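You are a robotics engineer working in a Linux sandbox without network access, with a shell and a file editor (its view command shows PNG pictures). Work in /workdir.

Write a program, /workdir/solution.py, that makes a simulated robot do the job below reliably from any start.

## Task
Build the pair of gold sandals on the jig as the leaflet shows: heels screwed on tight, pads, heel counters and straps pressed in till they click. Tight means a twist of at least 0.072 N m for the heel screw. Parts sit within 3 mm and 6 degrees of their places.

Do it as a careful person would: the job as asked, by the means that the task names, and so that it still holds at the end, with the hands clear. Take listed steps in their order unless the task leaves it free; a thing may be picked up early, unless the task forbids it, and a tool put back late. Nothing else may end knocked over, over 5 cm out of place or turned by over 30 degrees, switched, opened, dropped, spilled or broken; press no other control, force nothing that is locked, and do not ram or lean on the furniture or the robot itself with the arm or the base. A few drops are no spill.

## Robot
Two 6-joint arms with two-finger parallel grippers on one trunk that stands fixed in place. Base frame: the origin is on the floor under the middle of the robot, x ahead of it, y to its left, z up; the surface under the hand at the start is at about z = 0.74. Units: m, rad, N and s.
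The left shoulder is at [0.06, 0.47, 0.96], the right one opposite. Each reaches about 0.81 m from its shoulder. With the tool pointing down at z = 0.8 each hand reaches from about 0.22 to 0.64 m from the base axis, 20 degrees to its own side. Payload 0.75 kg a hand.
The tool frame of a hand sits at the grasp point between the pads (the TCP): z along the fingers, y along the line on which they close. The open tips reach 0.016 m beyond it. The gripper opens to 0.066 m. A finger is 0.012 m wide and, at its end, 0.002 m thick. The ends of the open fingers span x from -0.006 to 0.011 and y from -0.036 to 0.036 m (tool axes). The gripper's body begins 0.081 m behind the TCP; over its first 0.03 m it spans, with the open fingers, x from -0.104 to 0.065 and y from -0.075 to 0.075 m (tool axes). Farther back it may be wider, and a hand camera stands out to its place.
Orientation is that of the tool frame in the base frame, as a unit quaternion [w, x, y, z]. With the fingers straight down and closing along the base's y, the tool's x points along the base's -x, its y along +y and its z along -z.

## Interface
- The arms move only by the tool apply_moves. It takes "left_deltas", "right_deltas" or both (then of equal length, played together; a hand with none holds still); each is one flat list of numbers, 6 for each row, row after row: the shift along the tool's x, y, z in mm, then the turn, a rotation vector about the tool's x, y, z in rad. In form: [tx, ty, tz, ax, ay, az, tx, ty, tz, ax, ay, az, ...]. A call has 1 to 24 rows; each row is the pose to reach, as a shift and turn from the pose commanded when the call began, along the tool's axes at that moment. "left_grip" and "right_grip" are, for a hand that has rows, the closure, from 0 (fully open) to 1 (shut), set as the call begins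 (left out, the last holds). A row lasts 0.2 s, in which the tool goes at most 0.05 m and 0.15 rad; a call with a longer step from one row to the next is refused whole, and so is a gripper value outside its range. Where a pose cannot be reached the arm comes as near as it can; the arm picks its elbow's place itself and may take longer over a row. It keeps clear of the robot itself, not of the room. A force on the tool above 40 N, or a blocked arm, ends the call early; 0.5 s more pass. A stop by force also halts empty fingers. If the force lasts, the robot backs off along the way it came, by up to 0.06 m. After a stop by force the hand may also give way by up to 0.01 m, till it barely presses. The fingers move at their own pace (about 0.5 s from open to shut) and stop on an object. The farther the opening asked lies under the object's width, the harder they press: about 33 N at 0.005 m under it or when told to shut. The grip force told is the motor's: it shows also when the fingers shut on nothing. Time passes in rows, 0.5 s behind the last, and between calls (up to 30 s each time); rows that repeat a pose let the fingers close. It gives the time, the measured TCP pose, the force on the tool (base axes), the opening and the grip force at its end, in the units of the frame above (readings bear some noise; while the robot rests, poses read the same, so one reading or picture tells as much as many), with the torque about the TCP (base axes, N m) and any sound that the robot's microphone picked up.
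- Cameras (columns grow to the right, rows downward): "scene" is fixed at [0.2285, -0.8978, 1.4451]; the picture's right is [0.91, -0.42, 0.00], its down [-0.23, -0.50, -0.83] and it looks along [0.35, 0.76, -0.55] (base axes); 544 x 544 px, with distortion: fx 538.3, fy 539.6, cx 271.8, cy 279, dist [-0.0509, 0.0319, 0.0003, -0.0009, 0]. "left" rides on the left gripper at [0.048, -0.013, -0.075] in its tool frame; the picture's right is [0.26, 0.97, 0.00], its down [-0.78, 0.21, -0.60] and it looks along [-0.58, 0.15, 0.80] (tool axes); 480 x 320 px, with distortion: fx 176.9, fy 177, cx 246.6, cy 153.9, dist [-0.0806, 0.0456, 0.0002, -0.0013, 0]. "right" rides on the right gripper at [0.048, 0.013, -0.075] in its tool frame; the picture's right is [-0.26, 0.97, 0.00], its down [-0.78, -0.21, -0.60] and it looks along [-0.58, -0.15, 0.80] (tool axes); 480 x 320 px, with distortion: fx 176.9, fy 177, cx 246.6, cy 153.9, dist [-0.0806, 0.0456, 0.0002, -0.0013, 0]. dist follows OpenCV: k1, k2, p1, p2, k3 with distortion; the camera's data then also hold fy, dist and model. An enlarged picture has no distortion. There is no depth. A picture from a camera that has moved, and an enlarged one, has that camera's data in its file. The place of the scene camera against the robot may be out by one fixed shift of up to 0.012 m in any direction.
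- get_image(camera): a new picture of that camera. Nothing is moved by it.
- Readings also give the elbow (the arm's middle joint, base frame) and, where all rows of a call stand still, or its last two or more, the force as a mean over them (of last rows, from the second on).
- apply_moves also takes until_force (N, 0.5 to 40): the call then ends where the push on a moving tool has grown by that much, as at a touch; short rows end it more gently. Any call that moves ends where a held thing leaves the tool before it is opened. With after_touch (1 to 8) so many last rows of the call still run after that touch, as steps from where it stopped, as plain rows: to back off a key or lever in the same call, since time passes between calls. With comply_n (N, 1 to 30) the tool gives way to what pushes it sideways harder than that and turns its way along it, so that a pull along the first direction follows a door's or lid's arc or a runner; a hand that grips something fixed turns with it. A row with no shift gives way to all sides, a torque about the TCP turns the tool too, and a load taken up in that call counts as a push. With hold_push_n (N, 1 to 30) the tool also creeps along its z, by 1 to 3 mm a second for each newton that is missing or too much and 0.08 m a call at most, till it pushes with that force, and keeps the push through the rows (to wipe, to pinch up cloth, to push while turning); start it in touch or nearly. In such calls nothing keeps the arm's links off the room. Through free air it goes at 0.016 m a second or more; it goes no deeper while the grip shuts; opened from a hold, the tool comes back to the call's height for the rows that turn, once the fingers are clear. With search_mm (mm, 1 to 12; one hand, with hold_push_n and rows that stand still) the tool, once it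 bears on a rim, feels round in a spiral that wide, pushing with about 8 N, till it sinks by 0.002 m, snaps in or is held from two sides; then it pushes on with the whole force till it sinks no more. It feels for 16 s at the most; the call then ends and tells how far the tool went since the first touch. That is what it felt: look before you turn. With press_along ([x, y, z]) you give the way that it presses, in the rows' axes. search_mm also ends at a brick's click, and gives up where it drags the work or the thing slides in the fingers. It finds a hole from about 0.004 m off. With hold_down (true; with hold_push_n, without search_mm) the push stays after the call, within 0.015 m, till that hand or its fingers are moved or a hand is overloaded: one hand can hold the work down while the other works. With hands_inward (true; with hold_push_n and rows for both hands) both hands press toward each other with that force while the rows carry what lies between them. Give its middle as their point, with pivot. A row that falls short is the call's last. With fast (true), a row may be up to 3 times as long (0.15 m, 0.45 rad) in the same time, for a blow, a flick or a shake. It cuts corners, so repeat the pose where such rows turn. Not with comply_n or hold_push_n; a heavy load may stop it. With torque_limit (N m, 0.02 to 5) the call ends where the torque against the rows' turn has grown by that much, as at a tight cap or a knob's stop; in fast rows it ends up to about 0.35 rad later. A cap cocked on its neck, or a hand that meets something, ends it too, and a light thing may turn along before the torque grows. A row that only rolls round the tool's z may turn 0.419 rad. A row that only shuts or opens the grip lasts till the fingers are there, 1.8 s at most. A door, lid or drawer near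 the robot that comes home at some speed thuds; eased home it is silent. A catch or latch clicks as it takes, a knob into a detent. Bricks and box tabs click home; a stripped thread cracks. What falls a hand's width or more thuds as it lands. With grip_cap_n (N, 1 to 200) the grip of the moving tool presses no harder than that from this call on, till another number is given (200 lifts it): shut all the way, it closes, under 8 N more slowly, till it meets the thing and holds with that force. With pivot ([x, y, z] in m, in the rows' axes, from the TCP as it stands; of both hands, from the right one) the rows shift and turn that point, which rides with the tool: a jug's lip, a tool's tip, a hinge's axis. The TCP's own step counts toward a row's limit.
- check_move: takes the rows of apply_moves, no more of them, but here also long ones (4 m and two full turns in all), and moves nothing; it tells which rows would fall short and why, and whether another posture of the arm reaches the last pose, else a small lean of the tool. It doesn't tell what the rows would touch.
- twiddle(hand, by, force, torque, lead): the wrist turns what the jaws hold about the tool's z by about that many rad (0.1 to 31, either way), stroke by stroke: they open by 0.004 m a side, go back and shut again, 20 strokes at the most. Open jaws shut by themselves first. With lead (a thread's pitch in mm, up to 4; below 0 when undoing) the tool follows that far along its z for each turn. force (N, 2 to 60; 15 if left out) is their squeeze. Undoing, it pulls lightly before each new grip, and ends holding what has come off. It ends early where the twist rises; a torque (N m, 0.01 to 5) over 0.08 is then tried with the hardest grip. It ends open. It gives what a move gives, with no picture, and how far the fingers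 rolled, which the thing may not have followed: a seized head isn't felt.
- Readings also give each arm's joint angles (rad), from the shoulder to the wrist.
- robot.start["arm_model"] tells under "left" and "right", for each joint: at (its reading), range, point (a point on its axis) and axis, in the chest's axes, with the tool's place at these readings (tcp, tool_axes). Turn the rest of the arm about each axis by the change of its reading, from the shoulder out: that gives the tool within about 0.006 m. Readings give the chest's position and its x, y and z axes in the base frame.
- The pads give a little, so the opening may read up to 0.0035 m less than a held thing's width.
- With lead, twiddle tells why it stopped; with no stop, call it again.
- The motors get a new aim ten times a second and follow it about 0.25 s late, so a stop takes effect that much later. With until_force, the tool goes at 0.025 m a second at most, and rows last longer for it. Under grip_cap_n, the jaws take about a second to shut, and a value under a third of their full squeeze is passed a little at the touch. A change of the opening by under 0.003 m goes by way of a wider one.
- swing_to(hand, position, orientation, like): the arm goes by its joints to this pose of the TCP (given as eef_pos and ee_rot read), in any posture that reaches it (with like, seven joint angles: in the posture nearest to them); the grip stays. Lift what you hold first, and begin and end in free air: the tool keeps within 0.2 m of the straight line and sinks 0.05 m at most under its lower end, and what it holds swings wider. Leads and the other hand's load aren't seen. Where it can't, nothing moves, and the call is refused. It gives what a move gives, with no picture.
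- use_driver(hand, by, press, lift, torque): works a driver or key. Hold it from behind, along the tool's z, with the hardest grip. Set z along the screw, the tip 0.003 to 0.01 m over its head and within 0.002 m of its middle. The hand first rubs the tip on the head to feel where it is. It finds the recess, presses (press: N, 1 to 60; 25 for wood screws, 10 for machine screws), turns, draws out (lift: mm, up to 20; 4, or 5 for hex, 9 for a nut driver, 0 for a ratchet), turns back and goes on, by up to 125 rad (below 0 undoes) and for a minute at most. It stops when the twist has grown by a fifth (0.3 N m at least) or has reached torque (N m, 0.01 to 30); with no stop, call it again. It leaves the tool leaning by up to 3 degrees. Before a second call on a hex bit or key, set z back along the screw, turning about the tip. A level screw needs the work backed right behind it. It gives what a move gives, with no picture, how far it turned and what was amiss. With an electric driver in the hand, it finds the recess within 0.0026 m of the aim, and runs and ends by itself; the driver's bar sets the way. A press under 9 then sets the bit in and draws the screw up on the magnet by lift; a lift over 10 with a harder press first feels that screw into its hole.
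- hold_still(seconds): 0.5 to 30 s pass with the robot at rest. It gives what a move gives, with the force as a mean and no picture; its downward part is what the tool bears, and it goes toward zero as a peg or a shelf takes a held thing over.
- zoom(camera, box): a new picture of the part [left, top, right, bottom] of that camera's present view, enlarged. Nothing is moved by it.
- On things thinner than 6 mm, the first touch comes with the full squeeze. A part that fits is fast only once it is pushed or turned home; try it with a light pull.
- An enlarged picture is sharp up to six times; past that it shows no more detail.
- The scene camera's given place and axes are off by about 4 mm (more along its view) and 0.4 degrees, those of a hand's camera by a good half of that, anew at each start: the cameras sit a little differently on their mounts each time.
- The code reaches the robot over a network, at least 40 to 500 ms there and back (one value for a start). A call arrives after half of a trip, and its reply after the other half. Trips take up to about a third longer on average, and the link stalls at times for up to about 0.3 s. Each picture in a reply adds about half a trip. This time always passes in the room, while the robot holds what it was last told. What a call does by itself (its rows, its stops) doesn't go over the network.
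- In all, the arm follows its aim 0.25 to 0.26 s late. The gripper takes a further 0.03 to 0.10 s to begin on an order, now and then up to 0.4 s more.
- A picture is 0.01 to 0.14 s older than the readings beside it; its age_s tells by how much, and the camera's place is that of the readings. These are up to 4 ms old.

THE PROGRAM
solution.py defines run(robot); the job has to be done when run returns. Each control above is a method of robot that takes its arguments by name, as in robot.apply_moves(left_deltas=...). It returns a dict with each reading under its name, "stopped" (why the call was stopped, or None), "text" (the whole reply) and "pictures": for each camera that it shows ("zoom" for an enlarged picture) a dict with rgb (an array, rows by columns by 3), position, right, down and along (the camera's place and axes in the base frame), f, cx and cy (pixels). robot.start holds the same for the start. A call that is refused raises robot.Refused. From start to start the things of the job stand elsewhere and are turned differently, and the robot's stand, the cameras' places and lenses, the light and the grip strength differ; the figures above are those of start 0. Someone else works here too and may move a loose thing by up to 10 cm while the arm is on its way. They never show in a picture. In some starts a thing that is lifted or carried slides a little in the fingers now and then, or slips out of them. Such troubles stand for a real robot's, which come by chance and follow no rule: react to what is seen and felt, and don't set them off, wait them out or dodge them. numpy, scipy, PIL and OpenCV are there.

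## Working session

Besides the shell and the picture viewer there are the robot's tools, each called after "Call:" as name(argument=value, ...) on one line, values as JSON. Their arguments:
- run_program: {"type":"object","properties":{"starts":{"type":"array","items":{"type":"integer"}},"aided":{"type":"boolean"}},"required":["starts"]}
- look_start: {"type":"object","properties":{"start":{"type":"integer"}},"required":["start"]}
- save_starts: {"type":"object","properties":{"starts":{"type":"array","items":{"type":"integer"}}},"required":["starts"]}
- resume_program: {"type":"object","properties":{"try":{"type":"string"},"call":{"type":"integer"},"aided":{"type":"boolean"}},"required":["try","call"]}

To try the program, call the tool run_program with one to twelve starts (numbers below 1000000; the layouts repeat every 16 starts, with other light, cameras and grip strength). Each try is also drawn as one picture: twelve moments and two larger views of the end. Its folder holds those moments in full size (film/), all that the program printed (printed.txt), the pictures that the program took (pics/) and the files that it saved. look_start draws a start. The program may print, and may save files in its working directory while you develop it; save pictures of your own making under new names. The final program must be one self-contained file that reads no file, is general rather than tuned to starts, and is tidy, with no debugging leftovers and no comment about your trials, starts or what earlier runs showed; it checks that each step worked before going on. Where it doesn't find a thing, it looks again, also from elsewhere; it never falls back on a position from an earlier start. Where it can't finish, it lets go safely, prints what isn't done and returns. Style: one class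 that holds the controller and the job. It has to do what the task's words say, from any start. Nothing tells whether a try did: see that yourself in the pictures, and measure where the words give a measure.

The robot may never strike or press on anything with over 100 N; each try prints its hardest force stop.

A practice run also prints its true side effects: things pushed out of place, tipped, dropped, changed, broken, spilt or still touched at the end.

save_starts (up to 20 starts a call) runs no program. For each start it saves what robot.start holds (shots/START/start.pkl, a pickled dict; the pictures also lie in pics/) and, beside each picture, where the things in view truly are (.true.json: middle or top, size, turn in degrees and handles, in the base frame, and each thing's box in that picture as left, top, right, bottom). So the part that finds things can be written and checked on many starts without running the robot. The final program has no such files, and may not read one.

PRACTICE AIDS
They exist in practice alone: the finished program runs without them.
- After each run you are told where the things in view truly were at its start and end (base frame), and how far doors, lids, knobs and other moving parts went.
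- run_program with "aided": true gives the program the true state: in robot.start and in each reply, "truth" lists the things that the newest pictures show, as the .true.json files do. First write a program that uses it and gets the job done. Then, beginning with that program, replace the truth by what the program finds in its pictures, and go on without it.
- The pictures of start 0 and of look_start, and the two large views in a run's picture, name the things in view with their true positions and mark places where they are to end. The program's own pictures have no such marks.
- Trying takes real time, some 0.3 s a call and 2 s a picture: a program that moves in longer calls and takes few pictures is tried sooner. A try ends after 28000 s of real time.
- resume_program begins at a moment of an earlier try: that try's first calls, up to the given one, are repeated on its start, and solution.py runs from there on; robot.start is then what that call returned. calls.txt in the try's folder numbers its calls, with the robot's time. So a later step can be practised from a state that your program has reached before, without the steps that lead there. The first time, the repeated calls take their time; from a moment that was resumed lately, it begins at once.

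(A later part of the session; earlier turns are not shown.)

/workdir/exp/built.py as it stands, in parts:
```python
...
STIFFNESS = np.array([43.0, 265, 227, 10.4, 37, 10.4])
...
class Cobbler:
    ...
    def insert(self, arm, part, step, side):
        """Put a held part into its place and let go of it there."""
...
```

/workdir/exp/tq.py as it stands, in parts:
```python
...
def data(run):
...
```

```bash
cd /workdir && cat src/k_see.py src/l_choose.py exp/go.py tools/build.py tools/l.sh tools/ed.py
```

```text
    # ------------------------------------------------------------ looking

    def blinds(self, arm, joints):
        """The arm's parts, as things that block a view."""
        tool = tool_at(arm, joints)
        shoulder, _, elbow, wrist = apply(shifted(arm.base, arm.bias[12:]),
                                          chain(arm.hand, joints + arm.bias[:6])[2][:4])
        return ([node(tool @ pose(EY * side * arm.gap / 2), shape=shape)
                 for side, shape in zip((1, -1), self.limbs.fingers)]
                + [node(tool, shape=self.limbs.palm), node(tool @ mount_of(arm), shape=self.limbs.lens)]
                + [node(pose(a, facing(unit(b - a), EY + 0.1 * EX)), shape=self.limbs.link)
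                   for a, b in ((shoulder, elbow), (elbow, wrist))])

    def snap(self, arm, point=None, radius=0.0):
        """A picture from a hand's camera: all of it, or enlarged round a point."""
        camera = tool_at(arm, arm.joints) @ mount_of(arm)
        lens = self.robot.start["pictures"][arm.hand]
        size = np.array(lens["rgb"].shape[1::-1])
        middle = half = size / 2
        if point is not None:
            seen = apply(inv(camera), point)
            scale = lens["f"] / max(seen[2], 0.02)
            half = half * np.clip(radius * scale / half[1], 1 / 6, 1)
            middle = np.clip(seen[:2] * scale * 0.985 + (lens["cx"], lens["cy"]), half, size - half)
        box = [int(v) for v in np.round(np.r_[middle - half, middle + half])]
        picture = self.robot.zoom(camera=arm.hand, box=box)["pictures"]["zoom"]
        view = make_view(picture, node(camera), self.blinds(self.other(arm), self.other(arm).joints))
        view.blinds += [node(inv(camera) @ own.local, view.camera, own.shape) for own in self.blinds(arm, arm.joints)]
        view.joints = arm.joints
        balance(view, self.bodies())
        return view

    def lock_on(self, view, pivot, sigma):
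        """Move a view's camera till the colours of the board lie where the picture shows them."""
        grid = np.stack(np.meshgrid(np.arange(-0.195, 0.2, 0.012), np.arange(-0.47, 0.47, 0.012)), -1)
        rays = unit(level(grid.reshape(-1, 2), 0) - 5 * EZ)
        depth, paint, _ = cast(5 * EZ, rays, self.bodies())
        plain = np.isin(paint, (TABLE, MAT, JIG, WHITE, WOOD, CREAM))
        step = search_pose(view, 5 * EZ + rays[plain] * depth[plain, None], paint[plain], pivot, sigma)
        view.camera.local = inv(nudged(pose(pivot), step) @ pose(-pivot)) @ view.camera.local
        balance(view, self.bodies())

    def find_board(self):
        """Place the board against the robot, roughly, with the scene camera."""
        height, width = self.robot.start["pictures"]["scene"]["rgb"].shape[:2]
        picture = self.robot.zoom(camera="scene", box=[0, 0, width, height])["pictures"]["zoom"]
        camera = pose(picture["position"], facing(unit(picture["along"]), picture["down"]))
        view = make_view(picture, node(shifted(camera, -TABLE_HEIGHT * EZ)))
        grid = np.stack(np.meshgrid(np.arange(0.1, 0.9, 0.01), np.arange(-0.7, 0.7, 0.01)), -1)
        grid = level(grid.reshape(-1, 2), 0)
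        green = lookup(paint_maps(view, [MAT], 1)[0], project(view, grid)[0]) > 0.6
        if green.sum() < 300:
            raise RuntimeError("the kit's board is not in sight")
        view.camera.local = shifted(view.camera.local, -np.percentile(grid[green], (3, 97), 0).mean(0))
        self.lock_on(view, np.zeros(3), (0.03, 0.04, 1e-4, 1e-4, 1e-4, 0.1))
        fit([view], self.landmarks(), self.bodies(), [loose(view.camera, spread((25, 25, 5), (0.3, 0.3, 1.5)))])
        for arm in self.arms.values():
            base = view.camera.local @ inv(camera)
            middle, turn = inv(base)[:3, 3], rot(EZ * rotvec(base)[2])
            arm.base = pose(turn @ (shoulder_of(arm.hand) - (*middle[:2], TABLE_HEIGHT)), turn)

    def landmarks(self):
        return [self.board, self.jig] + [p for p in self.parts if p.kind.name.endswith("sole") and not p.parent]

    def survey(self, arm):
        """A whole picture, from which the arm also learns how far out its readings are."""
        view = self.snap(arm)
        known = len(arm.sightings)
        if known < 2:
            self.lock_on(view, tool_at(arm, arm.joints)[:3, 3], [0.012] * 3 + [0.05] * 3)
        result = fit([view], self.landmarks(), self.bodies(), [loose(view.camera, spread(10, 3) if known < 4 else spread(2, 0.6))],
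                     (10, 5, 4) if known < 4 else (5, 4))
        if result.found.sum() > 200:
            doubt = 4 * result.covariance[0] + np.linalg.inv(spread(0.3, 0.08))
            arm.sightings.append((arm.joints, view.camera.local, np.linalg.inv(doubt)))
            calibrate(arm)
        return view

    def look_from(self, arm, point, azimuth, height, distance):
        """Bring the camera as near as can be to this way of looking at a point."""
        wanted = heading(azimuth) * math.cos(height) + EZ * math.sin(height)
        tool = self.viewpoint(arm, point, lambda towards, far: 20 * abs(far - distance) - 10 * towards @ wanted)
        if tool is not None:
            self.travel(arm, tool, WIDEST)
        return tool is not None

    def scan(self, arm, stops):
        """From each of these ways of looking, a whole picture and its four quarters enlarged."""
        wholes, quarters = [], []
        for x, y, azimuth, height in stops:
            if self.look_from(arm, (x, y, 0.03), azimuth, height, 0.25 if len(arm.sightings) > 2 else 0.31):
                wholes.append(self.survey(arm))
                eye, rays = sight(wholes[-1], wholes[-1].size * list(itertools.product((0.25, 0.75), repeat=2)))
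                quarters += [self.snap(arm, point, 0.46 * project(wholes[-1], point)[1]) for point in eye + rays]
            for view in wholes + quarters:
                view.smooth, view.camera.local = None, tool_at(arm, view.joints) @ mount_of(arm)
        return wholes, quarters

    def viewpoint(self, arm, points, liking, subject=None):
        """The best tool pose from which the camera sees these points, or None.

        liking(towards, distance) is the cost of looking from each direction and distance.
        """
        points = np.reshape(points, (-1, 3))
        azimuth, height, distance, roll = (v.ravel() for v in np.meshgrid(
            around(24), np.arange(15, 90, 14) * DEG, (0.16, 0.2, 0.25, 0.31, 0.38, 0.46), around(16)))
        towards = np.c_[np.cos(azimuth) * np.cos(height), np.sin(azimuth) * np.cos(height), np.sin(height)]
        cameras = np.tile(np.eye(4), (len(roll), 1, 1))
        cameras[:, :3, 3] = points.mean(0) + towards * distance[:, None]
        cameras[:, :3, :3] = (facing(-towards, -EZ) @ Rotation.from_rotvec(np.outer(roll, EZ)).as_matrix()
                              @ rot(-0.35 * EX))
        tools = cameras @ inv(mount_of(arm))
        joints = joints_for(arm, tools)
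        cost = liking(towards, distance) + 0.25 * np.abs(joints - arm.joints).max(1)
        good = np.flatnonzero((leeway(joints) > 0.08) & (cost < np.inf))
        hands = carried(tools[good], hand_balls(WIDEST))
        good = good[(lowest(hands) > CRUISING) & off_trunk(arm, hands + (0, 0, 0, 0.02))]
        other, best = self.other(arm), (np.inf, None)
        around_it = self.bodies(subject) + self.blinds(other, other.joints)
        for k in good[np.argsort(cost[good])][:400]:
            if cost[k] > best[0]:
                break
            things, arms = self.clearance(arm, arm_balls(arm, joints[k]), 0.03)
            if things > 0.025 and arms > 0.045:
                eye = cameras[k, :3, 3]
                depth = cast(eye, unit(points - eye), around_it + self.blinds(arm, joints[k])[:2])[0]
                hidden = np.mean(depth < np.linalg.norm(points - eye, axis=1) - 3 * MM)
                if cost[k] + 4 * hidden < best[0] and self.route(arm, joints[k]) is not None:
                    best = (cost[k] + 4 * hidden, tools[k])
        return best[1]

    def inspect(self, point, radius, count, subject=None, seen=()):
        """Enlarged pictures of a place from different sides, also from those in seen."""
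        points = point + 0.4 * radius * np.array([0 * EX, EX, -EX, EY, -EY])
        views, seen = [], list(seen)

        def liking(towards, distance):
            again = sum(np.maximum(towards @ way, 0) ** 2 + 0.4 * (towards[:, :2] @ way[:2]) ** 2 for way in seen)
            return 5 * abs(towards[:, 2] - 0.65) + 8 * np.maximum(distance, 3.2 * radius - distance) + 2.5 * again

        for arm in self.free_arms(point):
            while len(views) < count:
                tool = self.viewpoint(arm, points, liking, subject)
                if tool is None:
                    break
                self.travel(arm, tool, WIDEST)
                views.append(self.snap(arm, point, radius))
                seen.append(unit(views[-1].camera.local[:3, 3] - point))
        return views

    def free_arms(self, point):
        """The arms that hold nothing, the nearer to a point first; the other gets out of its way."""
        arms = sorted((arm for arm in self.arms.values() if arm.held is None),
                      key=lambda arm: np.linalg.norm(arm.base[:3, 3] - point))
        if len(arms) > 1 and np.linalg.norm((tool_at(arms[1], arms[1].joints)[:3, 3] - point)[:2]) < 0.25:
            self.park(arms[1])
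        return arms

    def watch(self, arm, points, subject):
        """Bring the other hand's camera to look across this arm's work. Gives the arms that see it."""
        other = self.other(arm)
        own = unit((tool_at(arm, arm.joints) @ mount_of(arm))[:3, 3] - points.mean(0))
        tool = None if other.held is not None else self.viewpoint(
            other, points, lambda towards, far: 5 * abs(towards[:, 2] - 0.45) + 6 * far + 3 * (towards @ own) ** 2, subject)
        if tool is None:
            return [arm]
        self.travel(other, tool, WIDEST)
        return [arm, other]

    def measure(self, views, part, doubt=(3, 6), marks=(), reaches=(16, 8, 4)):
        """Fit a part to pictures, and to the marks in them. Gives the share of its outline found."""
        free = [loose(part, spread(*doubt))]
        free += [loose(mark, spread((0.7, 0.7, 0.2), (0.2, 0.2, 0.5))) for mark in marks if among(mark, self.parts)]
        free += [loose(view.camera, spread(1, 0.15) if marks else spread(0.4, 0.08)) for view in views]
        result = fit(views, [part, *marks], self.bodies(), free, reaches)
        share = result.found[0] / (result.shown[0] + 8)
        if share < SEEN:
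            for item in free:
                item.frame.local = item.about
        return share

    def glance(self, arms, part):
        return [self.snap(arm, middle_of(part), part.shape.radius + 0.01) for arm in arms]

    # ------------------------------------------------------------ finding

    def missing(self):
        """The kinds of which a part has yet to be found."""
        return [kind for name, kind in self.kinds.items()
                if sum(part.kind is kind for part in self.parts) < (1 if "sole" in name else 2)]

    def examine(self, point, kinds):
        """Look closely at a place, and take note of a part of these kinds if one lies there."""
        views = self.inspect(point, 0.011 + 1.2 * max(kind.shape.radius for kind in kinds), 3)
        found = recognise(views, self.bodies(), kinds, point) if len(views) > 1 else None
        if found is not None and found.share > RECOGNISED and not any(
                np.linalg.norm(middle_of(part) - middle_of(found)) < 6 * MM
                for part in self.parts if part.kind is found.kind):
            return self.add_part(found.kind.name, found.local)
        return None

    def comb(self, views, low, high):
        """Examine the places at which pictures of a stretch of the bench hint at missing parts."""
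        votes, tried = poll(views, self.bodies(), low, high), []
        for _ in range(14):
            kinds = [kind for kind in self.missing() if kind.name not in SPECKS]
            points = [point for point in lumps(votes, self.bodies())
                      if all(np.linalg.norm(point - other) > 0.015 for other in tried)]
            if not kinds or not points:
                break
            tried.append(min(points, key=lambda point: room(level([point], 0), self.parts, 0.03) < 0.022))
            self.examine(tried[-1], kinds)
        for kind in (kind for kind in self.missing() if kind.name in SPECKS):
            for point in specks(poll(views, self.bodies(), low, high) if tried else votes, SPECKS[kind.name])[:14]:
                if among(kind, self.missing()):
                    self.examine(point, [kind])

    def search_bench(self):
        """Look over the whole bench for the leaflet and for all parts that are missing."""
        wholes, quarters = [], []
        for arm in self.arms.values():
            if arm.held is None:
                side = SIDE[arm.hand]
                views = self.scan(arm, [(x, side * y, side * azimuth, height) for x, y, azimuth, height in TOUR])
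                wholes, quarters = wholes + views[0], quarters + views[1]
                self.park(arm)
        frame = find_leaflet(wholes, self.bodies(self.leaflet))
        if frame is not None:
            self.leaflet.local, self.leaflet.shape = frame, leaflet_shape(220)
        self.comb(quarters, *BENCH)

    def find_again(self, part):
        """Look for a part where it was last, and then round about."""
        self.parts = [other for other in self.parts if other is not part]
        point = middle_of(part)
        found = self.examine(point, [part.kind])
        if found is not None:
            found.missed = part.missed
            return
        stops = [(*point[:2], azimuth, 1.0) for azimuth in around(4)]
        self.comb(self.scan(self.free_arms(point)[0], stops)[1], *np.clip(point[:2] + [[-0.16], [0.16]], *BENCH))

    # ------------------------------------------------------------ planning

    def goal_costs(self, arm, part, grasps, goal):
        """For each grasp, the cost of putting the part in with it, and the part's best pose for that."""
        frames = shifted(goal, (part.kind.proud + (len(grasps) == 1) * 1.5 * MM) * EZ) @ part.kind.turns
        if len(frames) > 2:
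            best = np.argmin(strain(arm, frames[:, None] @ grasps.tool)
                             + 0.08 * np.abs(joints_for(arm, frames[:, None] @ grasps.tool)[..., 5]), 0)
            turned = holds(part.kind.turns[best] @ grasps.tool, grasps.width, grasps.opening, grasps.cost)
            cost = effort(arm, turned, frames[:1], self.bodies(part))[0]
        else:
            cost = effort(arm, grasps, frames, self.bodies(part))
            best, cost = cost.argmin(0), cost.min(0)
        return cost, goal @ part.kind.turns[best]

    def plan(self, part, goal):
        """The cheapest run of grasps, passed from hand to hand, that takes a part to its goal.

        Gives its cost and, for each grasp, the arm, the grasp and where the part is when taken.
        """
        grasps, bodies, holder = part.kind.grasps, self.bodies(part), self.holder(part)
        if holder is not None:
            grasps = np.concatenate([self.present_grasp(holder), grasps]).view(np.recarray)
        own = grasps.cost + sum(1.5 * alike(grasps, tool) for tool in part.missed)
        ends, picks, pool = {}, {}, assorted(grasps, own, 160, 0.55)
        for hand, arm in self.arms.items():
            ends[hand], picks[hand] = self.goal_costs(arm, part, grasps, goal)[0], own + np.inf
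            if holder is None:
                picks[hand] = own + effort(arm, grasps, world(part)[None], bodies)[0]
            elif holder is arm:
                picks[hand][0], ends[hand][0] = 0, self.goal_costs(arm, part, grasps[:1], goal)[0][0]
            for cost, count in ((picks[hand] + ends[hand], 1), (picks[hand], 16), (own + ends[hand], 24)):
                pool += assorted(grasps, cost, count, 0.4)
        pool, queue, seen, order = np.unique(pool), [], set(), itertools.count()

        def consider(cost, run):
            hand, k, _ = run[-1]
            least = cost + min(ends[hand][k], PASS_COST + 1 + min(ends[OTHER[hand]].min(), PASS_COST + 1))
            if least < np.inf and (hand, k) not in seen:
                heapq.heappush(queue, (least, next(order), cost, run))

        for hand, k in itertools.product(HANDS, pool):
            consider(picks[hand][k], [(hand, k, world(part))])
        best = (np.inf, [])
        while queue and queue[0][0] < best[0] - 0.5:
            cost, run = heapq.heappop(queue)[2:]
            hand, k, frame = run[-1]
            if (hand, k) in seen:
                continue
            if frame is None:
                more, frame = meeting(self.arms[OTHER[hand]], grasps[[run[-2][1]]], self.arms[hand], grasps[[k]], bodies)
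                consider(cost + more, run[:-1] + [(hand, k, frame)])
                continue
            seen.add((hand, k))
            if cost + ends[hand][k] < best[0]:
                best = (cost + ends[hand][k], run)
            for j, more in zip(pool, jostling(grasps[[k]], grasps[pool], own[pool])):
                consider(cost + PASS_COST + more, run + [(OTHER[hand], j, None)])
        return best[0], [(self.arms[hand], grasps[[k]], frame) for hand, k, frame in best[1]]

    def holder(self, part):
        return next((arm for arm in self.arms.values() if arm.held is part), None)

    def present_grasp(self, arm):
        return holds([inv(arm.held.local)], [arm.gap], [arm.opening], [0.0])

    def seat(self, step, side):
        """Where the part of a step belongs, going by the parts under it as they were measured."""
        shoe, frame = self.shoes[side], pose(np.array([SOCKET_X, SIDE[side] * SOCKET_Y, JIG_TOP]) * MM)
        if step == "sole":
            dowel = self.kinds[side + " sole"].lead
            return shifted(frame, (apply(world(shoe["heel"]), dowel) - apply(frame, dowel)) * (1, 1, 0))
        return frame if step == "heel" else world(shoe["sole"]) @ self.kinds[step].seat

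    def choose(self, step, sides):
        """Of the shoes that still need this step, the one to do first and the loose part for it."""
        used = [part for shoe in self.shoes.values() for part in shoe.values()]
        parts = sorted((part for part in self.parts if part.kind.name.endswith(step) and not among(part, used)),
                       key=lambda part: (part.kind.name, -middle_of(part)[1]))
        if len(parts) < len(sides):
            raise RuntimeError("a part is missing: " + step)
        best = (np.inf, [(sides[0], parts[0], 0.0, [])])
        for order in (parts, parts[::-1])[:len(sides) // 2 * (1 if step == "sole" else 2)]:
            if best[0] > 2 * PASS_COST:
                jobs = [(side, part, *self.plan(part, self.seat(step, side))) for side, part in zip(sides, order)]
                best = min(best, (sum(min(job[2], 99) for job in jobs), jobs), key=lambda pair: pair[0])
        # A part in the hand goes first, then one that an arm has to carry across the other shoe.
        return max(best[1], key=lambda job: (self.holder(job[1]) is not None, bool(job[3]),
                                             bool(job[3]) and job[3][-1][0].hand != job[0]))[:2]
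# full job with logging to log.txt, checkpoints (ck_N.pkl, N = call number) and overlays (v/N_*.jpg). args: [ck=path] [upto=step] [most=mishaps]
from lab import *
import traceback
np.set_printoptions(precision=1)
ARGS=[]
SC=np.repeat([1e3,1/DEG],3)
class Stop(Exception): pass
class G(Lab):
    def say(s,*a): print('#%d t%.0f'%(s.robot.n,s.robot.last['clock']),*a,flush=True)
    def pic(s,tag,views,targets):
        os.makedirs('v',exist_ok=True); cv2.imwrite('v/%d_%s.jpg'%(s.robot.n,tag.replace(' ','')),np.hstack([cv2.resize(draw(v,targets,s.bodies(),spacing=5),(480,320)) for v in views]))
    def measure(s,views,part,*a,**k):
        old=world(part); r=super().measure(views,part,*a,**k); s.say('   meas',sys._getframe(1).f_code.co_name,len(views),'%.2f'%r,offset(world(part),old)*SC); s.pic(part.kind.name,views,[part]+list(a[1] if len(a)>1 else [])); return r
    def inspect(s,*a,**k): s.lastviews=super().inspect(*a,**k); return s.lastviews
    def examine(s,point,kinds):
        p=super().examine(point,kinds); s.say(' examine',(point*1e3).round(),p and (p.kind.name,(world(p)[:3,3]*1e3).round(),'up %.2f'%world(p)[2,2]))
        if s.lastviews: s.pic('ex',s.lastviews,[p] if p else [])
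        s.lastviews=None; return p
    def plan(s,part,goal):
        c,run=super().plan(part,goal); s.say('  plan',part.kind.name,'%.1f'%c,'>'.join('%s%.0f/t%.0f'%(a.hand[0],g.width[0]*1e3,np.arccos(np.clip(-g.tool[0,2,2],-1,1))/DEG) for a,g,f in run)); return c,run
    def pinch_part(s,a,p,g):
        try: super().pinch_part(a,p,g)
        finally: s.say('  pinch',a.hand,p.kind.name,'gap %.1f of %.1f'%(a.gap*1e3,g.width[0]*1e3),a.squeeze,s.miss(a,world(p)@g.tool[0],TIP)[:3]*1e3)
    def nudge(s,a,step,pt):
        super().nudge(a,step,pt); m=-s.miss(a,s.cg,pt)*1e3; s.cl.append('(%.1f %.1f %.1f|%.0f)'%(*m[:3],s.robot.last[a.hand+'_contact_force'][2]))
    def creep(s,a,goal,*k):
        s.cg,s.cl=goal,[]
        try: return super().creep(a,goal,*k)
        finally: s.say('  creep',len(s.cl),''.join(s.cl[-9:]))
    def push(s,a,F,pt):
        T=tool_at(a,a.joints); super().push(a,F,pt)
        if F>1: s.say('   push',F,-s.miss(a,T,TIP)[:3]*1e3,s.robot.last[a.hand+'_contact_force'])
    def gauge(s,arms,part,step,side,*k):
        seat=super().gauge(arms,part,step,side,*k)
        if k: s.say('  sits',step,side,offset(world(part),seat)*SC,part.fast,s.tr(part.kind.name))
        return seat
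    def advance(s):
        step,sides=s.undone()[0]; s.lastviews=None
        s.say('STEP',step,sides); s.save(str(s.robot.n))
        if step==s.opt().get('upto'): raise Stop
        super().advance()
    def opt(s): return dict(a.split('=') for a in ARGS)
    def mishap(s):
        s.say('MISHAP',[f.name for f in traceback.extract_tb(sys.exc_info()[2])][1:]); G.bad.append('#%d %s'%(s.robot.n,sys.exc_info()[1])); s.lastviews=None; s.save(str(s.robot.n))
        if len(G.bad)>=int(s.opt().get('most',12)): raise Stop
    bad=[]
def run(robot):
    out=sys.stdout; sys.stdout=open('log.txt','w',1); s=G(robot); s.B=truths(int(os.getcwd().split('start')[-1].split('_')[0]))[0]; t=time.time()
    if 'ck' in s.opt():
        e=s.load('/workdir/runs/'+s.opt()['ck']); s.start_up=lambda:0
    try: s.run()
    except Stop: pass
    except Exception: traceback.print_exc(file=sys.stdout); print(traceback.format_exc()[-400:],file=out)
    finally: sys.stdout=out; print('left',s.undone()[:1],'|'.join(G.bad)[:500],'cpu %.0f real %.0f'%(time.process_time(),time.time()-t)); pickle.dump(s.robot.log,open('log.pkl','wb'))
import glob,sys
def text(dev):
    out=''
    for f in sorted(glob.glob('/workdir/src/[a-z]_*.py')):
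        body=''.join(l for l in open(f) if '# DEV' not in l or dev and not l.startswith('from')).strip('\n')
        out+=('' if not out else '\n\n' if body.startswith('    ') else '\n\n\n')+body
    return out+'\n'
open('/workdir/exp/built.py','w').write(text(True))
if len(sys.argv)>1:
    open('/workdir/solution.py','w').write(text(False) if sys.argv[1]=='final' else "import os; os.environ['OMP_NUM_THREADS']='1'\nimport sys; sys.path.insert(0,'/workdir/exp')\nimport %s as m\nm.ARGS=%r\nrun=m.run\n"%(sys.argv[1],sys.argv[2:]))
#!/bin/bash
# l.sh run from to : log lines between call numbers
awk -v a=$2 -v b=$3 '{ if (match($0,/^ *#[0-9]+/)) { s=substr($0,RSTART,RLENGTH); gsub(/[ #]/,"",s); n=s+0 } if (n>=a && n<=b) print }' /workdir/runs/$1/log.txt | sed 's/  */ /g; s/ t[0-9]* / /; s/measure_in_hand/inhand/; s/\[ /[/g; s/array//' | cut -c1-${4:-200}
def sub(p,*pairs):
    import glob
    p=p if '/' in p else glob.glob('/workdir/src/%s_*.py'%p)[0]; t=open(p).read()
    for a,b in zip(pairs[::2],pairs[1::2]):
        if '…' in a:
            x,y=a.split('…'); assert t.count(x)==1,(p,x,t.count(x)); i=t.index(x); j=t.index(y,i+len(x)) if y else len(t); t=t[:i]+b+t[j:]
        else:
            assert t.count(a)==1,(p,a,t.count(a)); t=t.replace(a,b)
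    open(p,'w').write(t)
```

```bash
cd /workdir && cat src/f_plan.py; cat exp/tq.py; cat exp/lg.py
```

```text
from c_models import *  # DEV
from e_arm import *  # DEV


# ---------------------------------------------------------------- room to move

TIP = np.array([3.0, 0, 16.2]) * MM


def finger_balls():
    balls, z = [], 15.0
    while z > -75:
        x0, x1, inner, outer = (np.interp(-z, -FINGER[:, 0], column) for column in FINGER.T[1:])
        radius = (outer - inner) / 2
        across = np.linspace(x0 + 0.8 * radius, x1 - 0.8 * radius, round((x1 - x0) / radius / 1.5))
        balls += [(x, inner + radius, z, radius) for x in across]
        z -= 1.3 * radius
    return np.array(balls) * MM


FINGER_BALLS = finger_balls()
PALM_BALLS = MM * np.array([(0, y, -106, 27) for y in (-50, -17, 17, 50)]
                           + [(-45, 0, -106, 27), (-80, 0, -106, 28), (54, 13, -87, 20), (54, -13, -87, 20),
                              (0, 0, -140, 42), (0, 0, -175, 42), (0, 0, -205, 45)])
SHUT_BALLS = np.vstack([FINGER_BALLS, FINGER_BALLS * (1, -1, 1, 1), PALM_BALLS])
SPARSE = np.flatnonzero((np.arange(len(SHUT_BALLS)) % 2 == 0) | (SHUT_BALLS[:, 3] > 8 * MM))
PARTING = np.outer(np.repeat([0.5, -0.5, 0], [len(FINGER_BALLS)] * 2 + [len(PALM_BALLS)]), (0, 1, 0, 0))


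def hand_balls(gap):
    """Balls (x, y, z, radius) that fill the gripper at an opening, or at each of many, in tool axes."""
    return SHUT_BALLS + np.multiply.outer(gap, PARTING)


def carried(frames, balls):
    """Balls moved into one frame or into each of many."""
    centres = balls[..., :3] @ np.swapaxes(frames[..., :3, :3], -1, -2) + frames[..., None, :3, 3]
    return np.concatenate([centres, np.broadcast_to(balls[..., 3:], centres.shape[:-1] + (1,))], -1)


def arm_balls(arm, joints):
    """Balls that fill the arm, its gripper and what that holds."""
    tool, _, points = chain(arm.hand, joints + arm.bias[:6])
    balls = hand_balls(arm.gap)
    if arm.held is not None:
        balls = np.vstack([balls, carried(arm.held.local, arm.held.shape.balls)])
    if arm.spinning:
        balls = np.vstack([balls] + [carried(pose(turn=EZ * angle), PALM_BALLS[5:6]) for angle in around(12)])
    links = np.vstack([np.linspace(points[0], points[2], 5), np.linspace(points[2], points[3], 8)])
    return carried(shifted(arm.base, arm.bias[12:]), np.vstack([carried(tool, balls), level(links, 0.045)]))


def lowest(balls):
    return (balls[..., 2] - balls[..., 3]).min(-1)


def off_trunk(arm, balls):
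    """Whether the gripper, the first of these balls, keeps away from the robot's trunk."""
    return (balls[..., 0] - balls[..., 3])[..., :len(SHUT_BALLS)].min(-1) > arm.base[0, 3] + 0.115


def skinned(shape):
    """The shape with points on its skin, so that distances to it are exact."""
    shape.tree = cKDTree(scatter(shape, int(shape.area.sum() / MM ** 2))[0])
    shape.boxes = np.array([(shape.points.min(0), shape.points.max(0))])
    shape.balls = level(scatter(shape, int(shape.area.sum() / (9 * MM) ** 2) + 10)[0], 2 * MM)
    return shape


def room(balls, bodies, enough):
    """The least distance from each set of balls to the bodies, up to what is enough."""
    flat = balls.reshape(-1, 4)
    least = np.full(len(flat), enough)
    for body in bodies if len(flat) else ():
        centres, boxes = apply(inv(world(body)), flat[:, :3]).T, body.shape.boxes[..., None]
        whole = np.maximum(boxes[:, 0].min(0) - centres, centres - boxes[:, 1].max(0))
        near = np.flatnonzero(whole.max(0) - flat[:, 3] < least)
        centres = centres[:, near]
        if body.shape.tree is not None:
            distance = body.shape.tree.query(centres.T, eps=0.03)[0]
        else:
            beyond = np.maximum(boxes[:, 0] - centres, centres - boxes[:, 1])
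            distance = (np.linalg.norm(np.maximum(beyond, 0), axis=1) + np.minimum(beyond.max(1), 0)).min(0)
        least[near] = np.minimum(least[near], distance - flat[near, 3])
    return least.reshape(balls.shape[:-1]).min(-1, initial=enough)


def between(balls, others, smallest=4 * MM):
    """The least distance from each set of balls to some other balls."""
    others = others[others[:, 3] > smallest]
    square = (np.sum(balls[..., :3] ** 2, -1)[..., None] + np.sum(others[:, :3] ** 2, 1)
              - 2 * balls[..., :3] @ others[:, :3].T)
    return (np.sqrt(np.abs(square)) - others[:, 3] - balls[..., 3:]).min((-1, -2))


# ---------------------------------------------------------------- ways to hold the parts

def around(count):
    return np.arange(count) * 2 * math.pi / count


def heading(angle):
    return np.array([math.cos(angle), math.sin(angle), 0])


def facing(z, y):
    """Axes with the given z, and y as near to the given one as can be."""
    x = unit(np.cross(y, z))
    return np.stack([x, np.cross(z, x), np.broadcast_to(z, x.shape)], -1)


def attitudes(fold):
    """Turns spread evenly over all that a part can have."""
    k = np.arange(36) + 0.5
    height, angle = 1 - k / 18, k * 2.399963
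    axes = facing(np.c_[np.sqrt(1 - height ** 2)[:, None] * np.c_[np.cos(angle), np.sin(angle)], height], EY + 0.01 * EX)
    return np.vstack([axes @ rot(EZ * roll / fold) for roll in around(max(8 // fold, 1))])


ALL_TURNS = np.array([pose(turn=turn) for turn in attitudes(1)])
HAND_TO_HAND = 8 * MM
PASS_COST = 2.0


def pinch(middle, line, width, opening, past, cost=0.0, aside=(0,)):
    """Fingers closing along a line on a spot of a part (mm). They reach past the spot by so much,
    which may lie aside of their middle."""
    return [Record(middle=np.array(middle) * MM, line=line, width=width * MM, cost=cost + 0.2 * abs(shift),
                   opening=min(opening * MM, WIDEST), spot=TIP + np.array([shift, 0, -past]) * MM)
            for shift in aside]


def skewed(middle, line, axis, width, depth, spare, past, cost, angles):
    """Pinches across a width that are turned about an axis, so that they hold by its corners."""
    found = []
    for angle in sorted({sign * a * DEG for a in angles for sign in (1, -1)}):
        span = width * math.cos(angle) + depth * abs(math.sin(angle))
        found += pinch(middle, rot(axis * angle) @ line, span, span + spare, past, cost + 2 * abs(angle))
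    return found


def pinches(kind, side=1):
    """All the ways in which a kind of part can be pinched."""
    found = []
    if kind == "heel":
        for angle, (z, radius, cost) in itertools.product(around(16)[:8], ((39, 23.4, 0), (15, 18.4, 0.3))):
            width = radius * (1 + math.cos(max(0.558 - min(angle, math.pi - angle), 0)))
            found += pinch(z * EZ - heading(angle) * (radius - width / 2) * np.sign(math.cos(angle)),
                           heading(angle), width, width + 20, 6, cost + 0.4 * abs(math.cos(angle)))
    elif kind == "sole":
        edges, under = sole_profile()
        for x, turn, cost in ((67, 0.03, 0), (45, 0.1, 1), (25, 0, 1.5)):
            found += skewed((x, side * edges(x).mean(), under(x) + 4), heading(90 * DEG + side * turn), EZ,
                            np.ptp(edges(x)), 30, 20, 8, cost, (0, 10, 20))
    elif kind == "screw":
        for angle in around(24)[:12]:
            found += pinch(2 * EZ, heading(angle), 9, 22, 3) + pinch(2 * EZ, heading(angle), 9, 20, 2, 0.2, (-2.7, 2.7))
        for angle in around(8)[:4]:
            found += pinch(-11 * EZ, heading(angle), 4.8, 14, 3, 0.5)
    elif kind == "pad":
        for angle in around(24)[:12]:
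            found += pinch(3.2 * EZ, heading(angle), 29, 42, 2) + pinch(3.2 * EZ, heading(angle), 29, 42, 1.5, 0, (-4, 4))
    elif kind == "counter":
        found += pinch((-1, 0, 16), EY, 53.6, 66, 5)
        for angle in (-0.2, 0.2):
            found += pinch((-1, 0, 14), heading(90 * DEG + angle), 54.2, 66, 5, 0.3)
        for along, below in itertools.product((-0.9, -0.7, -0.5, -0.25, 0, 0.25, 0.5, 0.7, 0.9), (False, True)):
            up = abs(7 / counter_wall(along, 1.0)[2] - (not below))
            point = counter_wall(along, up)
            normal = unit(np.cross(counter_wall(along + 0.01, up) - point, counter_wall(along, up + 0.01) - point))
            found += pinch(point - 1.7 * normal, normal, 3.6, 15, 4, 0.7)
    else:
        if kind == "bow":
            found += skewed(8 * EZ, EY, EZ, 56.4, 9, 20, 4, 0, (0, 10))
            found += pinch(9 * EZ, EY, 56.4, 66, 1, 0, (-3.5, 3.5))
            found += skewed(28.1 * EZ, EZ, EY, 13, 2, 9, 2, 0.6, (0, 15))
        along = [-0.85, -0.75, -0.66, 0.66, 0.75, 0.85] if kind == "bow" else [-0.8, -0.65, -0.5, -0.25, 0, 0.25, 0.5, 0.65, 0.8]
        thick = 5 if kind == "bow" else 4
        for point, normal, half in zip(*arch(kind, np.array(along))):
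            found += pinch(point - thick / 2 * normal, normal, thick, 15, 4, 0.5)
            for edge in (half - 2, 2 - half):
                found += pinch(point - thick / 2 * normal + edge * EX, normal, thick, 11.5, 2, 0.9)
            found += skewed(point - 1.6 * normal, EX, np.cross(normal, EX), 2 * half, 3.2, 14, 4,
                            abs(point[1]) / 50, (0, 16, 26, 36) if abs(point[1]) > 24 else (0,))
    return found


def holds(tools, widths, openings, costs):
    """A set of grasps: tool poses in the part's axes."""
    return np.rec.fromarrays([tools, widths, openings, costs], dtype=[
        ("tool", float, (4, 4)), ("width", float), ("opening", float), ("cost", float)])


def hands_on(grasps, gaps, back=0.0):
    """The gripper's balls for each grasp, in the part's axes."""
    return carried(grasps.tool @ pose(-back * EZ), hand_balls(gaps))


def grasps_for(shape, ways):
    """All grasps of a part that its own shape leaves room for."""
    part, found = [node(np.eye(4), shape=shape)], []
    for way in ways:
        first = unit(np.cross(way.line, EZ if abs(way.line[2]) < 0.9 else EY))
        axes = [facing(rot(way.line * angle) @ first, sign * way.line) for angle in around(32) for sign in (1, -1)]
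        grasps = holds([pose(way.middle - turn @ way.spot, turn) for turn in axes],
                       *np.outer((way.width, way.opening, way.cost), np.ones(len(axes))))
        grasps = grasps[room(hands_on(grasps, grasps.width + 2 * MM), part, MM) > 0.2 * MM]
        for back in (0, 0.01, 0.02, 0.035):
            grasps = grasps[room(hands_on(grasps, grasps.opening, back), part, 2 * MM) > 1.5 * MM]
        found.append(grasps)
    return np.concatenate(found).view(np.recarray)


def central(grasps, lead):
    """Which grasps hold a part over the middle of what goes into the shoe."""
    return np.linalg.norm((grasps.tool @ np.r_[TIP - 4 * MM * EZ, 1])[:, :2] - lead[:2], axis=1) < 10 * MM


def pokes(top):
    """Grasps that put the shut fingertips on the top of a part, so many mm over its origin."""
    turns = [rot(EZ * angle) @ DOWN @ rot(EY * lean * DEG) for angle in around(16) for lean in range(-48, 49, 8)]
    tools = [pose(top * MM * EZ - turn @ (TIP - np.clip(30 * turn[2, 0], -5, 5) * MM * EX), turn) for turn in turns]
    return holds(tools, *np.zeros((2, len(tools))), [0.2 + 1.5 * abs(turn[1, 2]) for turn in turns])


def strain(arm, tools):
    """A cost for holding the tool at these poses; infinite where the arm can't."""
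    spare = leeway(joints_for(arm, tools))
    lean = np.arccos(np.clip(-tools[..., 2, 2], -1, 1))
    return np.where(spare > 0, 0.8 * lean ** 2 + 12 * np.maximum(0.3 - spare, 0) ** 2, np.inf)


def crowding(clear):
    """A cost for having so little room round the gripper."""
    return np.where(clear > 0.4 * MM, 1.5 * np.maximum(1 - clear / (6 * MM), 0) ** 2, np.inf)


def effort(arm, grasps, frames, bodies):
    """For each pose of a part and each grasp, the cost of having the hand on it there."""
    tools = frames[:, None] @ grasps.tool
    cost = np.max([strain(arm, t) for t in (tools, tools @ pose(-0.04 * EZ), pose(0.02 * EZ) @ tools)], 0)
    cost += 0.08 * np.abs(joints_for(arm, tools)[..., 5])
    for row, frame in zip(cost, frames):
        able = np.flatnonzero(row < np.inf)
        for some in np.array_split(able, len(able) // 200 + 1):
            balls = [carried(frame, hands_on(grasps[some], grasps.opening[some], back)) for back in (0, 0.015, 0.04)]
            row[some] += crowding(np.min([room(b + (0, 0, 0, 0.15) * b, bodies, 6 * MM) for b in balls], 0))
            row[some[~off_trunk(arm, balls[0]) | ~off_trunk(arm, balls[-1])]] = np.inf
    return cost


def assorted(grasps, cost, count, within=0.35):
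    """The numbers of the cheapest grasps that are unlike each other."""
    cost, found = cost.copy(), []
    while len(found) < count and cost.min() < np.inf:
        found.append(np.argmin(cost))
        cost[alike(grasps, grasps.tool[found[-1]], within)] = np.inf
    return found


def alike(grasps, tool, within=0.35):
    return (np.abs(grasps.tool - tool) * (1, 1, 1, 25)).max((1, 2)) < within


def jostling(given, grasps, cost):
    """Costs of grasps, raised by how near each comes to a hand that holds the part already."""
    cost = np.where(grasps.tool[:, :3, 2] @ given.tool[0, :3, 2] < 0.5, cost, np.inf)
    able = np.flatnonzero(cost < np.inf)
    there = (hands_on(given, given.opening)[0, SPARSE] * (1, 1, 1, 1.3)).astype(np.float32)
    for some in np.array_split(able, len(able) // 100 + 1):
        balls = hands_on(grasps[some], grasps.opening[some])[:, SPARSE] * (1, 1, 1, 1.3)
        clear = between(balls.astype(np.float32), there, 0) / HAND_TO_HAND
        cost[some] += np.where(clear > 1, 2 * np.maximum(1 - clear / 3, 0), np.inf)
    return cost


def meeting(giver, given, taker, taken, bodies):
    """The best pose of a part for passing it from one hand's grasp to the other's, and its cost."""
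    hands = [hands_on(grasp, grasp.opening)[0] for grasp in (given, taken)]
    middle = (giver.base[1, 3] + taker.base[1, 3]) / 2
    places = np.array(list(itertools.product((-0.08, 0.02), middle + np.array([-0.1, 0, 0.1]), (0.14, 0.19))))
    frames = np.tile(ALL_TURNS, (len(places), 1, 1))
    frames[:, :3, 3] = np.repeat(places, len(ALL_TURNS), 0)
    cost = 3 * frames[:, 2, 3]
    for arm, grasp in ((giver, given), (taker, taken)):
        tools = frames @ grasp.tool[0]
        cost = cost + 0.3 * np.maximum(strain(arm, tools), strain(arm, tools @ pose(-0.05 * EZ)))
        frames, cost = frames[cost < np.inf], cost[cost < np.inf]
    for k in np.argsort(cost)[:12]:
        balls = carried(frames[k], np.vstack(hands))
        if lowest(balls) > 0.06 and room(balls, bodies, 0.02) > 0.01:
            return cost[k], frames[k]
    return np.inf, None
from lab import *
def data(run):
    L=pickle.load(open('/workdir/runs/%s/log.pkl'%run,'rb')); C={}; out=[]
    for n,k,a,r in L:
        h=a.get('hand') or ('left' if 'left_deltas' in a else 'right')
        if k=='swing_to': w,x,y,z=a['orientation']; C[h]=pose(a['position'],Rotation.from_quat([x,y,z,w]).as_matrix()); continue
        if r['stopped'] or 'out of reach' in r['text']: C.pop(h,0)
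        if h not in C: continue
        D=np.reshape(a[h+'_deltas'],(-1,6)); d=D[-1]; C[h]=C[h]@pose(d[:3]*MM,d[3:])
        q=read_joints(h,r); c=inverse(h,shifted(C[h],-shoulder_of(h))); tau=-jacobian(h,q).T@np.r_[r[h+'_contact_force'],r[h+'_moment']]
        out.append(np.r_[n,SIDE[h],q,c,tau,lag(h,q)[0],len(D)])
    return np.array(out)
if __name__=='__main__':
    import matplotlib; matplotlib.use('Agg'); import matplotlib.pyplot as P
    f,ax=P.subplots(4,4,figsize=(16,10))
    for row,S in zip(ax,(0,1,2,6)):
        A=data('034_start%d'%S); q,c,tau,sag=A[:,2:8],A[:,8:14],A[:,14:20],A[:,20:26]; e=(c-q-sag-tau/STIFFNESS)*1e3; col=np.where(A[:,1]>0,'b','r')
        row[0].scatter(q[:,2],e[:,2],4,col); row[1].scatter(q[:,2],e[:,1],4,col); row[2].scatter(A[:,0],e[:,2],4,col); row[3].scatter((c-q-sag)[:,2]*1e3,tau[:,2],4,col)
    P.tight_layout(); P.savefig('/workdir/tmp/a.png',dpi=80)
import sys,pickle,numpy as np
np.set_printoptions(precision=3,suppress=True,linewidth=200)
L=pickle.load(open('/workdir/runs/%s/log.pkl'%sys.argv[1],'rb'))
for n,k,a,r in L:
    if int(sys.argv[2])<=n<=int(sys.argv[3]):
        h=a.get('hand') or ('left' if 'left_deltas' in a else 'right'); d=np.reshape(a.get(h+'_deltas',[0]*6),(-1,6))
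        print(n,h[0],len(d),d[-1,:3].round(1).tolist(),d[-1,3:].round(3).tolist(),'g',a.get(h+'_grip'),'q',np.delete(r[h+'_joint angles'],2).tolist(),'z',r[h+'_eef_pos'][2],'F',r[h+'_contact_force'],'gap',r[h+'_finger_gap'])
```

```bash
cd /workdir && cat exp/lab.py && cat > /tmp/a.py <<'E'
import sys; sys.path.insert(0,'/workdir/exp')
from tq import *
np.set_printoptions(precision=1,suppress=True,linewidth=200)
for S in (0,1,2,6):
    A=data('034_start%d'%S); q,c,tau,sag=A[:,2:8],A[:,8:14],A[:,14:20],A[:,20:26]; e=(c-q-sag-tau/STIFFNESS)*1e3
    print('start',S,len(A))
    for lo,hi in ((0.3,.6),(.6,.8),(.8,1.1),(1.1,1.5),(1.5,2),(2,3)):
        for side in (1,-1):
            m=(q[:,2]>lo)&(q[:,2]<=hi)&(A[:,1]==side)
            if m.sum()>3: print('  j3',lo,hi,side,m.sum(),np.median(e[m],0),e[m].std(0))
E
python /tmp/a.py
```

```text
import os; os.environ['OMP_NUM_THREADS']='1'
from dev import *
from built import *
import built
cv2.setNumThreads(1)
NAMES={'block heel':'heel','heel counter':'counter','wide strap':'wide','bow strap':'bow','heel screw':'screw','heel pad':'pad','left sandal sole':'left sole','right sandal sole':'right sole'}
class Spy:
    def __init__(s,robot): s.r=robot; s.start=robot.start; s.Refused=robot.Refused; s.n=0; s.log=[]; s.last=robot.start; s.truth=robot.start.get('truth',[])
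    def __getattr__(s,k):
        def f(**a):
            s.n+=1
            try: r=getattr(s.r,k)(**a)
            except s.Refused as e: pickle.dump((k,a,str(e),s.log[-3:]),open('refused.pkl','wb')); print('REFUSED',k,e); raise
            if 'truth' in r: s.truth=r['truth']
            if k!='zoom':
                s.last=r; s.log.append((s.n,k,a,{x:y for x,y in r.items() if x not in('pictures','truth')}))
                odd=[l for l in r['text'].split('\n') if not l.startswith(('left_','right_','left joints','right joints','clock','chest','stops so far'))]
                if odd or r['stopped']: print('   #%d %s:'%(s.n,k),' | '.join(odd)[:330])
            return r
        return f
class Fake:
    Refused=ValueError
    def __init__(s,S): s.start=pickle.load(open(f'/workdir/shots/{S}/start.pkl','rb'))
class Lab(Cobbler):
    def __init__(s,robot):
        super().__init__(Spy(robot)); s.ims=[]
    def save(s,tag,**extra):
        class P(pickle.Pickler):
            def persistent_id(_,o): return ids.get(id(o))
        ids={id(v):k for k,v in s.shared().items()}
        P(open('ck_%s.pkl'%tag,'wb')).dump(({k:v for k,v in s.__dict__.items() if k not in('robot','kinds','limbs','ims','fixed','table','board','jig','leaflet','driver')}|dict(lf=s.leaflet.local),s.robot.n,s.robot.start['pictures'],extra)); pass
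    def shared(s):
        d={}
        for n,k in s.kinds.items(): d['k'+n]=k; d['s'+n]=k.shape
        for i,b in enumerate(s.fixed): d['f%d'%i]=b
        for i,b in enumerate(s.limbs.fingers+[s.limbs.palm,s.limbs.lens,s.limbs.link]): d['l%d'%i]=b
        return d
    def load(s,f,note=True):
        class U(pickle.Unpickler):
            def persistent_load(_,k): return s.shared()[k]
        d,s.robot.n,s.robot.start['pictures'],extra=U(open(f,'rb')).load(); s.__dict__.update(d)
        if 'lf' in d: s.leaflet.local,s.leaflet.shape=d['lf'],leaflet_shape(220)
        if note: s.note(s.robot.start)
        return extra
    def from_truth(s,S):
        B,T=truths(S); s.B=B; s.parts=[]
        for a in s.arms.values(): a.base=pose(shoulder_of(a.hand)-B)
        for t in T:
            if t['name'] in NAMES:
                n=NAMES[t['name']]; R=rot(EZ*(t['yaw']+90)*DEG)@rot(-EY*t['tilt']*DEG); F=pose(t['centre']-B-R@s.kinds[n].shape.middle,R)
                if 'sole' in n: F=pose((-.076,SIDE[n.split()[0]]*.18,.009))
                if n=='pad': F[2,3]=.0175
                s.add_part(n,F)
    def tr(s,name): return [(((t['centre']-s.B)*1e3).round().astype(int).tolist(),t['yaw'],t['tilt']) for t in s.robot.truth if NAMES.get(t['name'])==name]
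    def show(s,view,targets=()): s.ims.append(draw(view,targets,s.bodies(),spacing=5))
    def dump(s,cols=3,scale=.75):
        if s.ims: mont(s.ims,'/workdir/tmp/a.png',cols,scale)
        pickle.dump(s.robot.log,open('log.pkl','wb'))
start 0 464
  j3 0.6 0.8 1 32 [-3.7 13.8  8.2 -1.1 23.7  0.2] [17.3  9.4  9.2 16.4 30.9  3.6]
  j3 0.6 0.8 -1 60 [  0.5   0.6  -1.2   3.4 -14.   -0.9] [ 7.3  6.1 10.8 11.8 35.8  4.4]
  j3 0.8 1.1 1 141 [-1.2 11.5  2.9 -1.4  2.1 -1.4] [10.5 10.   7.6 12.8 27.3  4.3]
  j3 0.8 1.1 -1 32 [ 2.8 14.3  2.6 10.2  1.6  0.3] [ 7.4  7.9  6.1 14.7 21.5  2.7]
  j3 1.1 1.5 1 22 [ 0.6  1.1  1.3  0.2 -3.4 -0.4] [ 8.7  6.7  4.8 15.  18.6  5.8]
  j3 1.1 1.5 -1 114 [-0.3  1.9  1.4  0.9 -4.7 -0.4] [ 6.3  2.5  3.7 10.1 12.3  5.9]
  j3 1.5 2 1 35 [-0.5  1.2  0.5 -2.1  0.9 -1.6] [ 7.   3.5  4.7 10.5 11.4  4.5]
  j3 1.5 2 -1 15 [ 3.9  1.1  2.6  3.9 -2.2 -2.3] [ 3.7  2.8  2.5 12.2 11.7  5. ]
  j3 2 3 1 4 [ 3.9 -0.8  2.6 -7.1 -2.6  1.1] [ 7.6  5.9  1.5 14.3 11.2  2.2]
  j3 2 3 -1 7 [ 0.9  1.8  1.1 -3.1 -6.9 -3.6] [ 8.7  7.6  2.1 14.6 13.9  3.7]
start 1 534
  j3 0.3 0.6 1 4 [  3.3   6.   12.6 -23.2  45.    2.4] [17.6  4.4 14.1 17.6 17.   3.8]
  j3 0.3 0.6 -1 5 [-6.5 18.2 -8.6  1.3 34.3 -2.5] [18.3 13.7 16.   7.1 47.   1.2]
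  j3 0.6 0.8 1 21 [  2.4   5.5   1.1  -5.9 -10.7   0.6] [17.8 12.3  9.4 17.1 37.8  4.1]
  j3 0.8 1.1 1 109 [ 2.3  5.3 -0.1 -2.5  1.1  1.7] [12.3 10.8  8.7 27.6 29.9  3.5]
  j3 0.8 1.1 -1 30 [-0.4  4.6 -1.   5.9 -4.6  1. ] [12.5  9.5  9.8 16.8 28.5  4.3]
  j3 1.1 1.5 1 217 [-1.4  4.6  2.9 -0.5 -1.4  0.2] [ 8.   8.2  5.8 11.5 18.9  6.6]
  j3 1.1 1.5 -1 27 [ 4.9  6.1 -2.1  2.4 -3.9 -0.1] [ 9.9 14.4  5.  11.  32.   3.2]
  j3 1.5 2 1 44 [-0.7 -0.   0.9 -1.1 -9.2  0.6] [ 7.   5.1  3.6 13.4 12.3  5. ]
  j3 1.5 2 -1 35 [ 1.3  2.3 -1.3  1.7 -1.5 -1. ] [ 6.8  5.5  3.7 15.5 11.8  4. ]
  j3 2 3 1 22 [-5.1 -0.6  1.7  1.9 -5.5  0.7] [ 7.8  5.8  3.1 17.  11.2  9.8]
  j3 2 3 -1 17 [-3.4  0.4  2.1 -0.4 -5.  -0.7] [ 7.   8.3  4.1 13.6 11.3  7.9]
start 2 344
  j3 0.6 0.8 1 91 [  1.8   8.1   8.5   1.  -13.9  -0.6] [12.9 11.3 11.9 13.5 36.5  4.4]
  j3 0.6 0.8 -1 6 [ 5.1  2.5  1.8 -0.3 20.2 -0.2] [21.  10.1  5.1 22.2 34.2  3.2]
  j3 0.8 1.1 1 64 [ 2.8 11.8  5.1  2.2 -0.   2. ] [10.8 11.1  9.9 14.2 30.9  3.9]
  j3 0.8 1.1 -1 6 [ 6.3  1.   4.3 -4.1 -1.  -0.2] [ 4.4 11.1  7.  13.3 27.   3.5]
  j3 1.1 1.5 1 34 [ 1.1  1.6  2.1  0.2 -5.6  1.1] [ 9.2  4.6  5.7 16.3 16.4  4.1]
  j3 1.1 1.5 -1 29 [-0.1 13.   6.2 -2.3 -2.3  0.6] [ 6.4  9.2  6.6 11.5 15.8  4.6]
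  j3 1.5 2 1 26 [-2.9  1.6  2.5  0.9 -0.1  0.2] [ 6.8  7.5  4.3 11.1 15.5  5.6]
  j3 1.5 2 -1 75 [-1.5  0.1  1.1 -5.2 -9.1 -0.5] [ 5.6  2.5  3.8 10.   9.2  6.1]
  j3 2 3 1 7 [-3.1 -0.9  1.1 -1.8 -5.6  2. ] [5.9 2.9 1.9 9.3 6.3 4.5]
start 6 381
  j3 0.6 0.8 1 6 [  3.4   0.2  -2.5   2.3 -20.4   0. ] [12.8 13.4  7.6 10.5 36.5  3.5]
  j3 0.8 1.1 1 49 [-0.8 17.   1.7 -1.9 -2.7  0. ] [ 7.9  9.6  5.9 12.8 22.7  3.9]
  j3 0.8 1.1 -1 36 [ 2.5 18.   1.6  2.6  7.9  6.3] [ 8.5  9.9  6.1 14.1 27.8  4.6]
  j3 1.1 1.5 1 31 [-1.1 17.2  0.4  3.2  1.5  0.9] [ 7.7  9.1  3.6 11.1 15.9  3.7]
  j3 1.1 1.5 -1 132 [-0.1  1.6 -2.6 -0.5 -8.6  3.2] [ 7.5  3.1  4.9 11.4 17.1  5.7]
  j3 1.5 2 1 66 [0.  1.9 1.3 1.3 0.9 0.5] [ 6.5  8.5  2.5 10.9 14.4  3.7]
  j3 1.5 2 -1 18 [-1.8  0.2  0.6  0.6 -2.9  0.4] [ 4.6  6.6  5.7  9.9 13.6  4.9]
  j3 2 3 1 34 [-0.3  0.6 -0.7 -1.1 -4.2  0.6] [ 5.1  4.8  3.5 12.9  9.7  5.1]
  j3 2 3 -1 6 [ -8.9  -1.2   0.1  15.1 -18.7  -5.3] [10.1  6.7  1.7 17.4 14.3  2.8]
```

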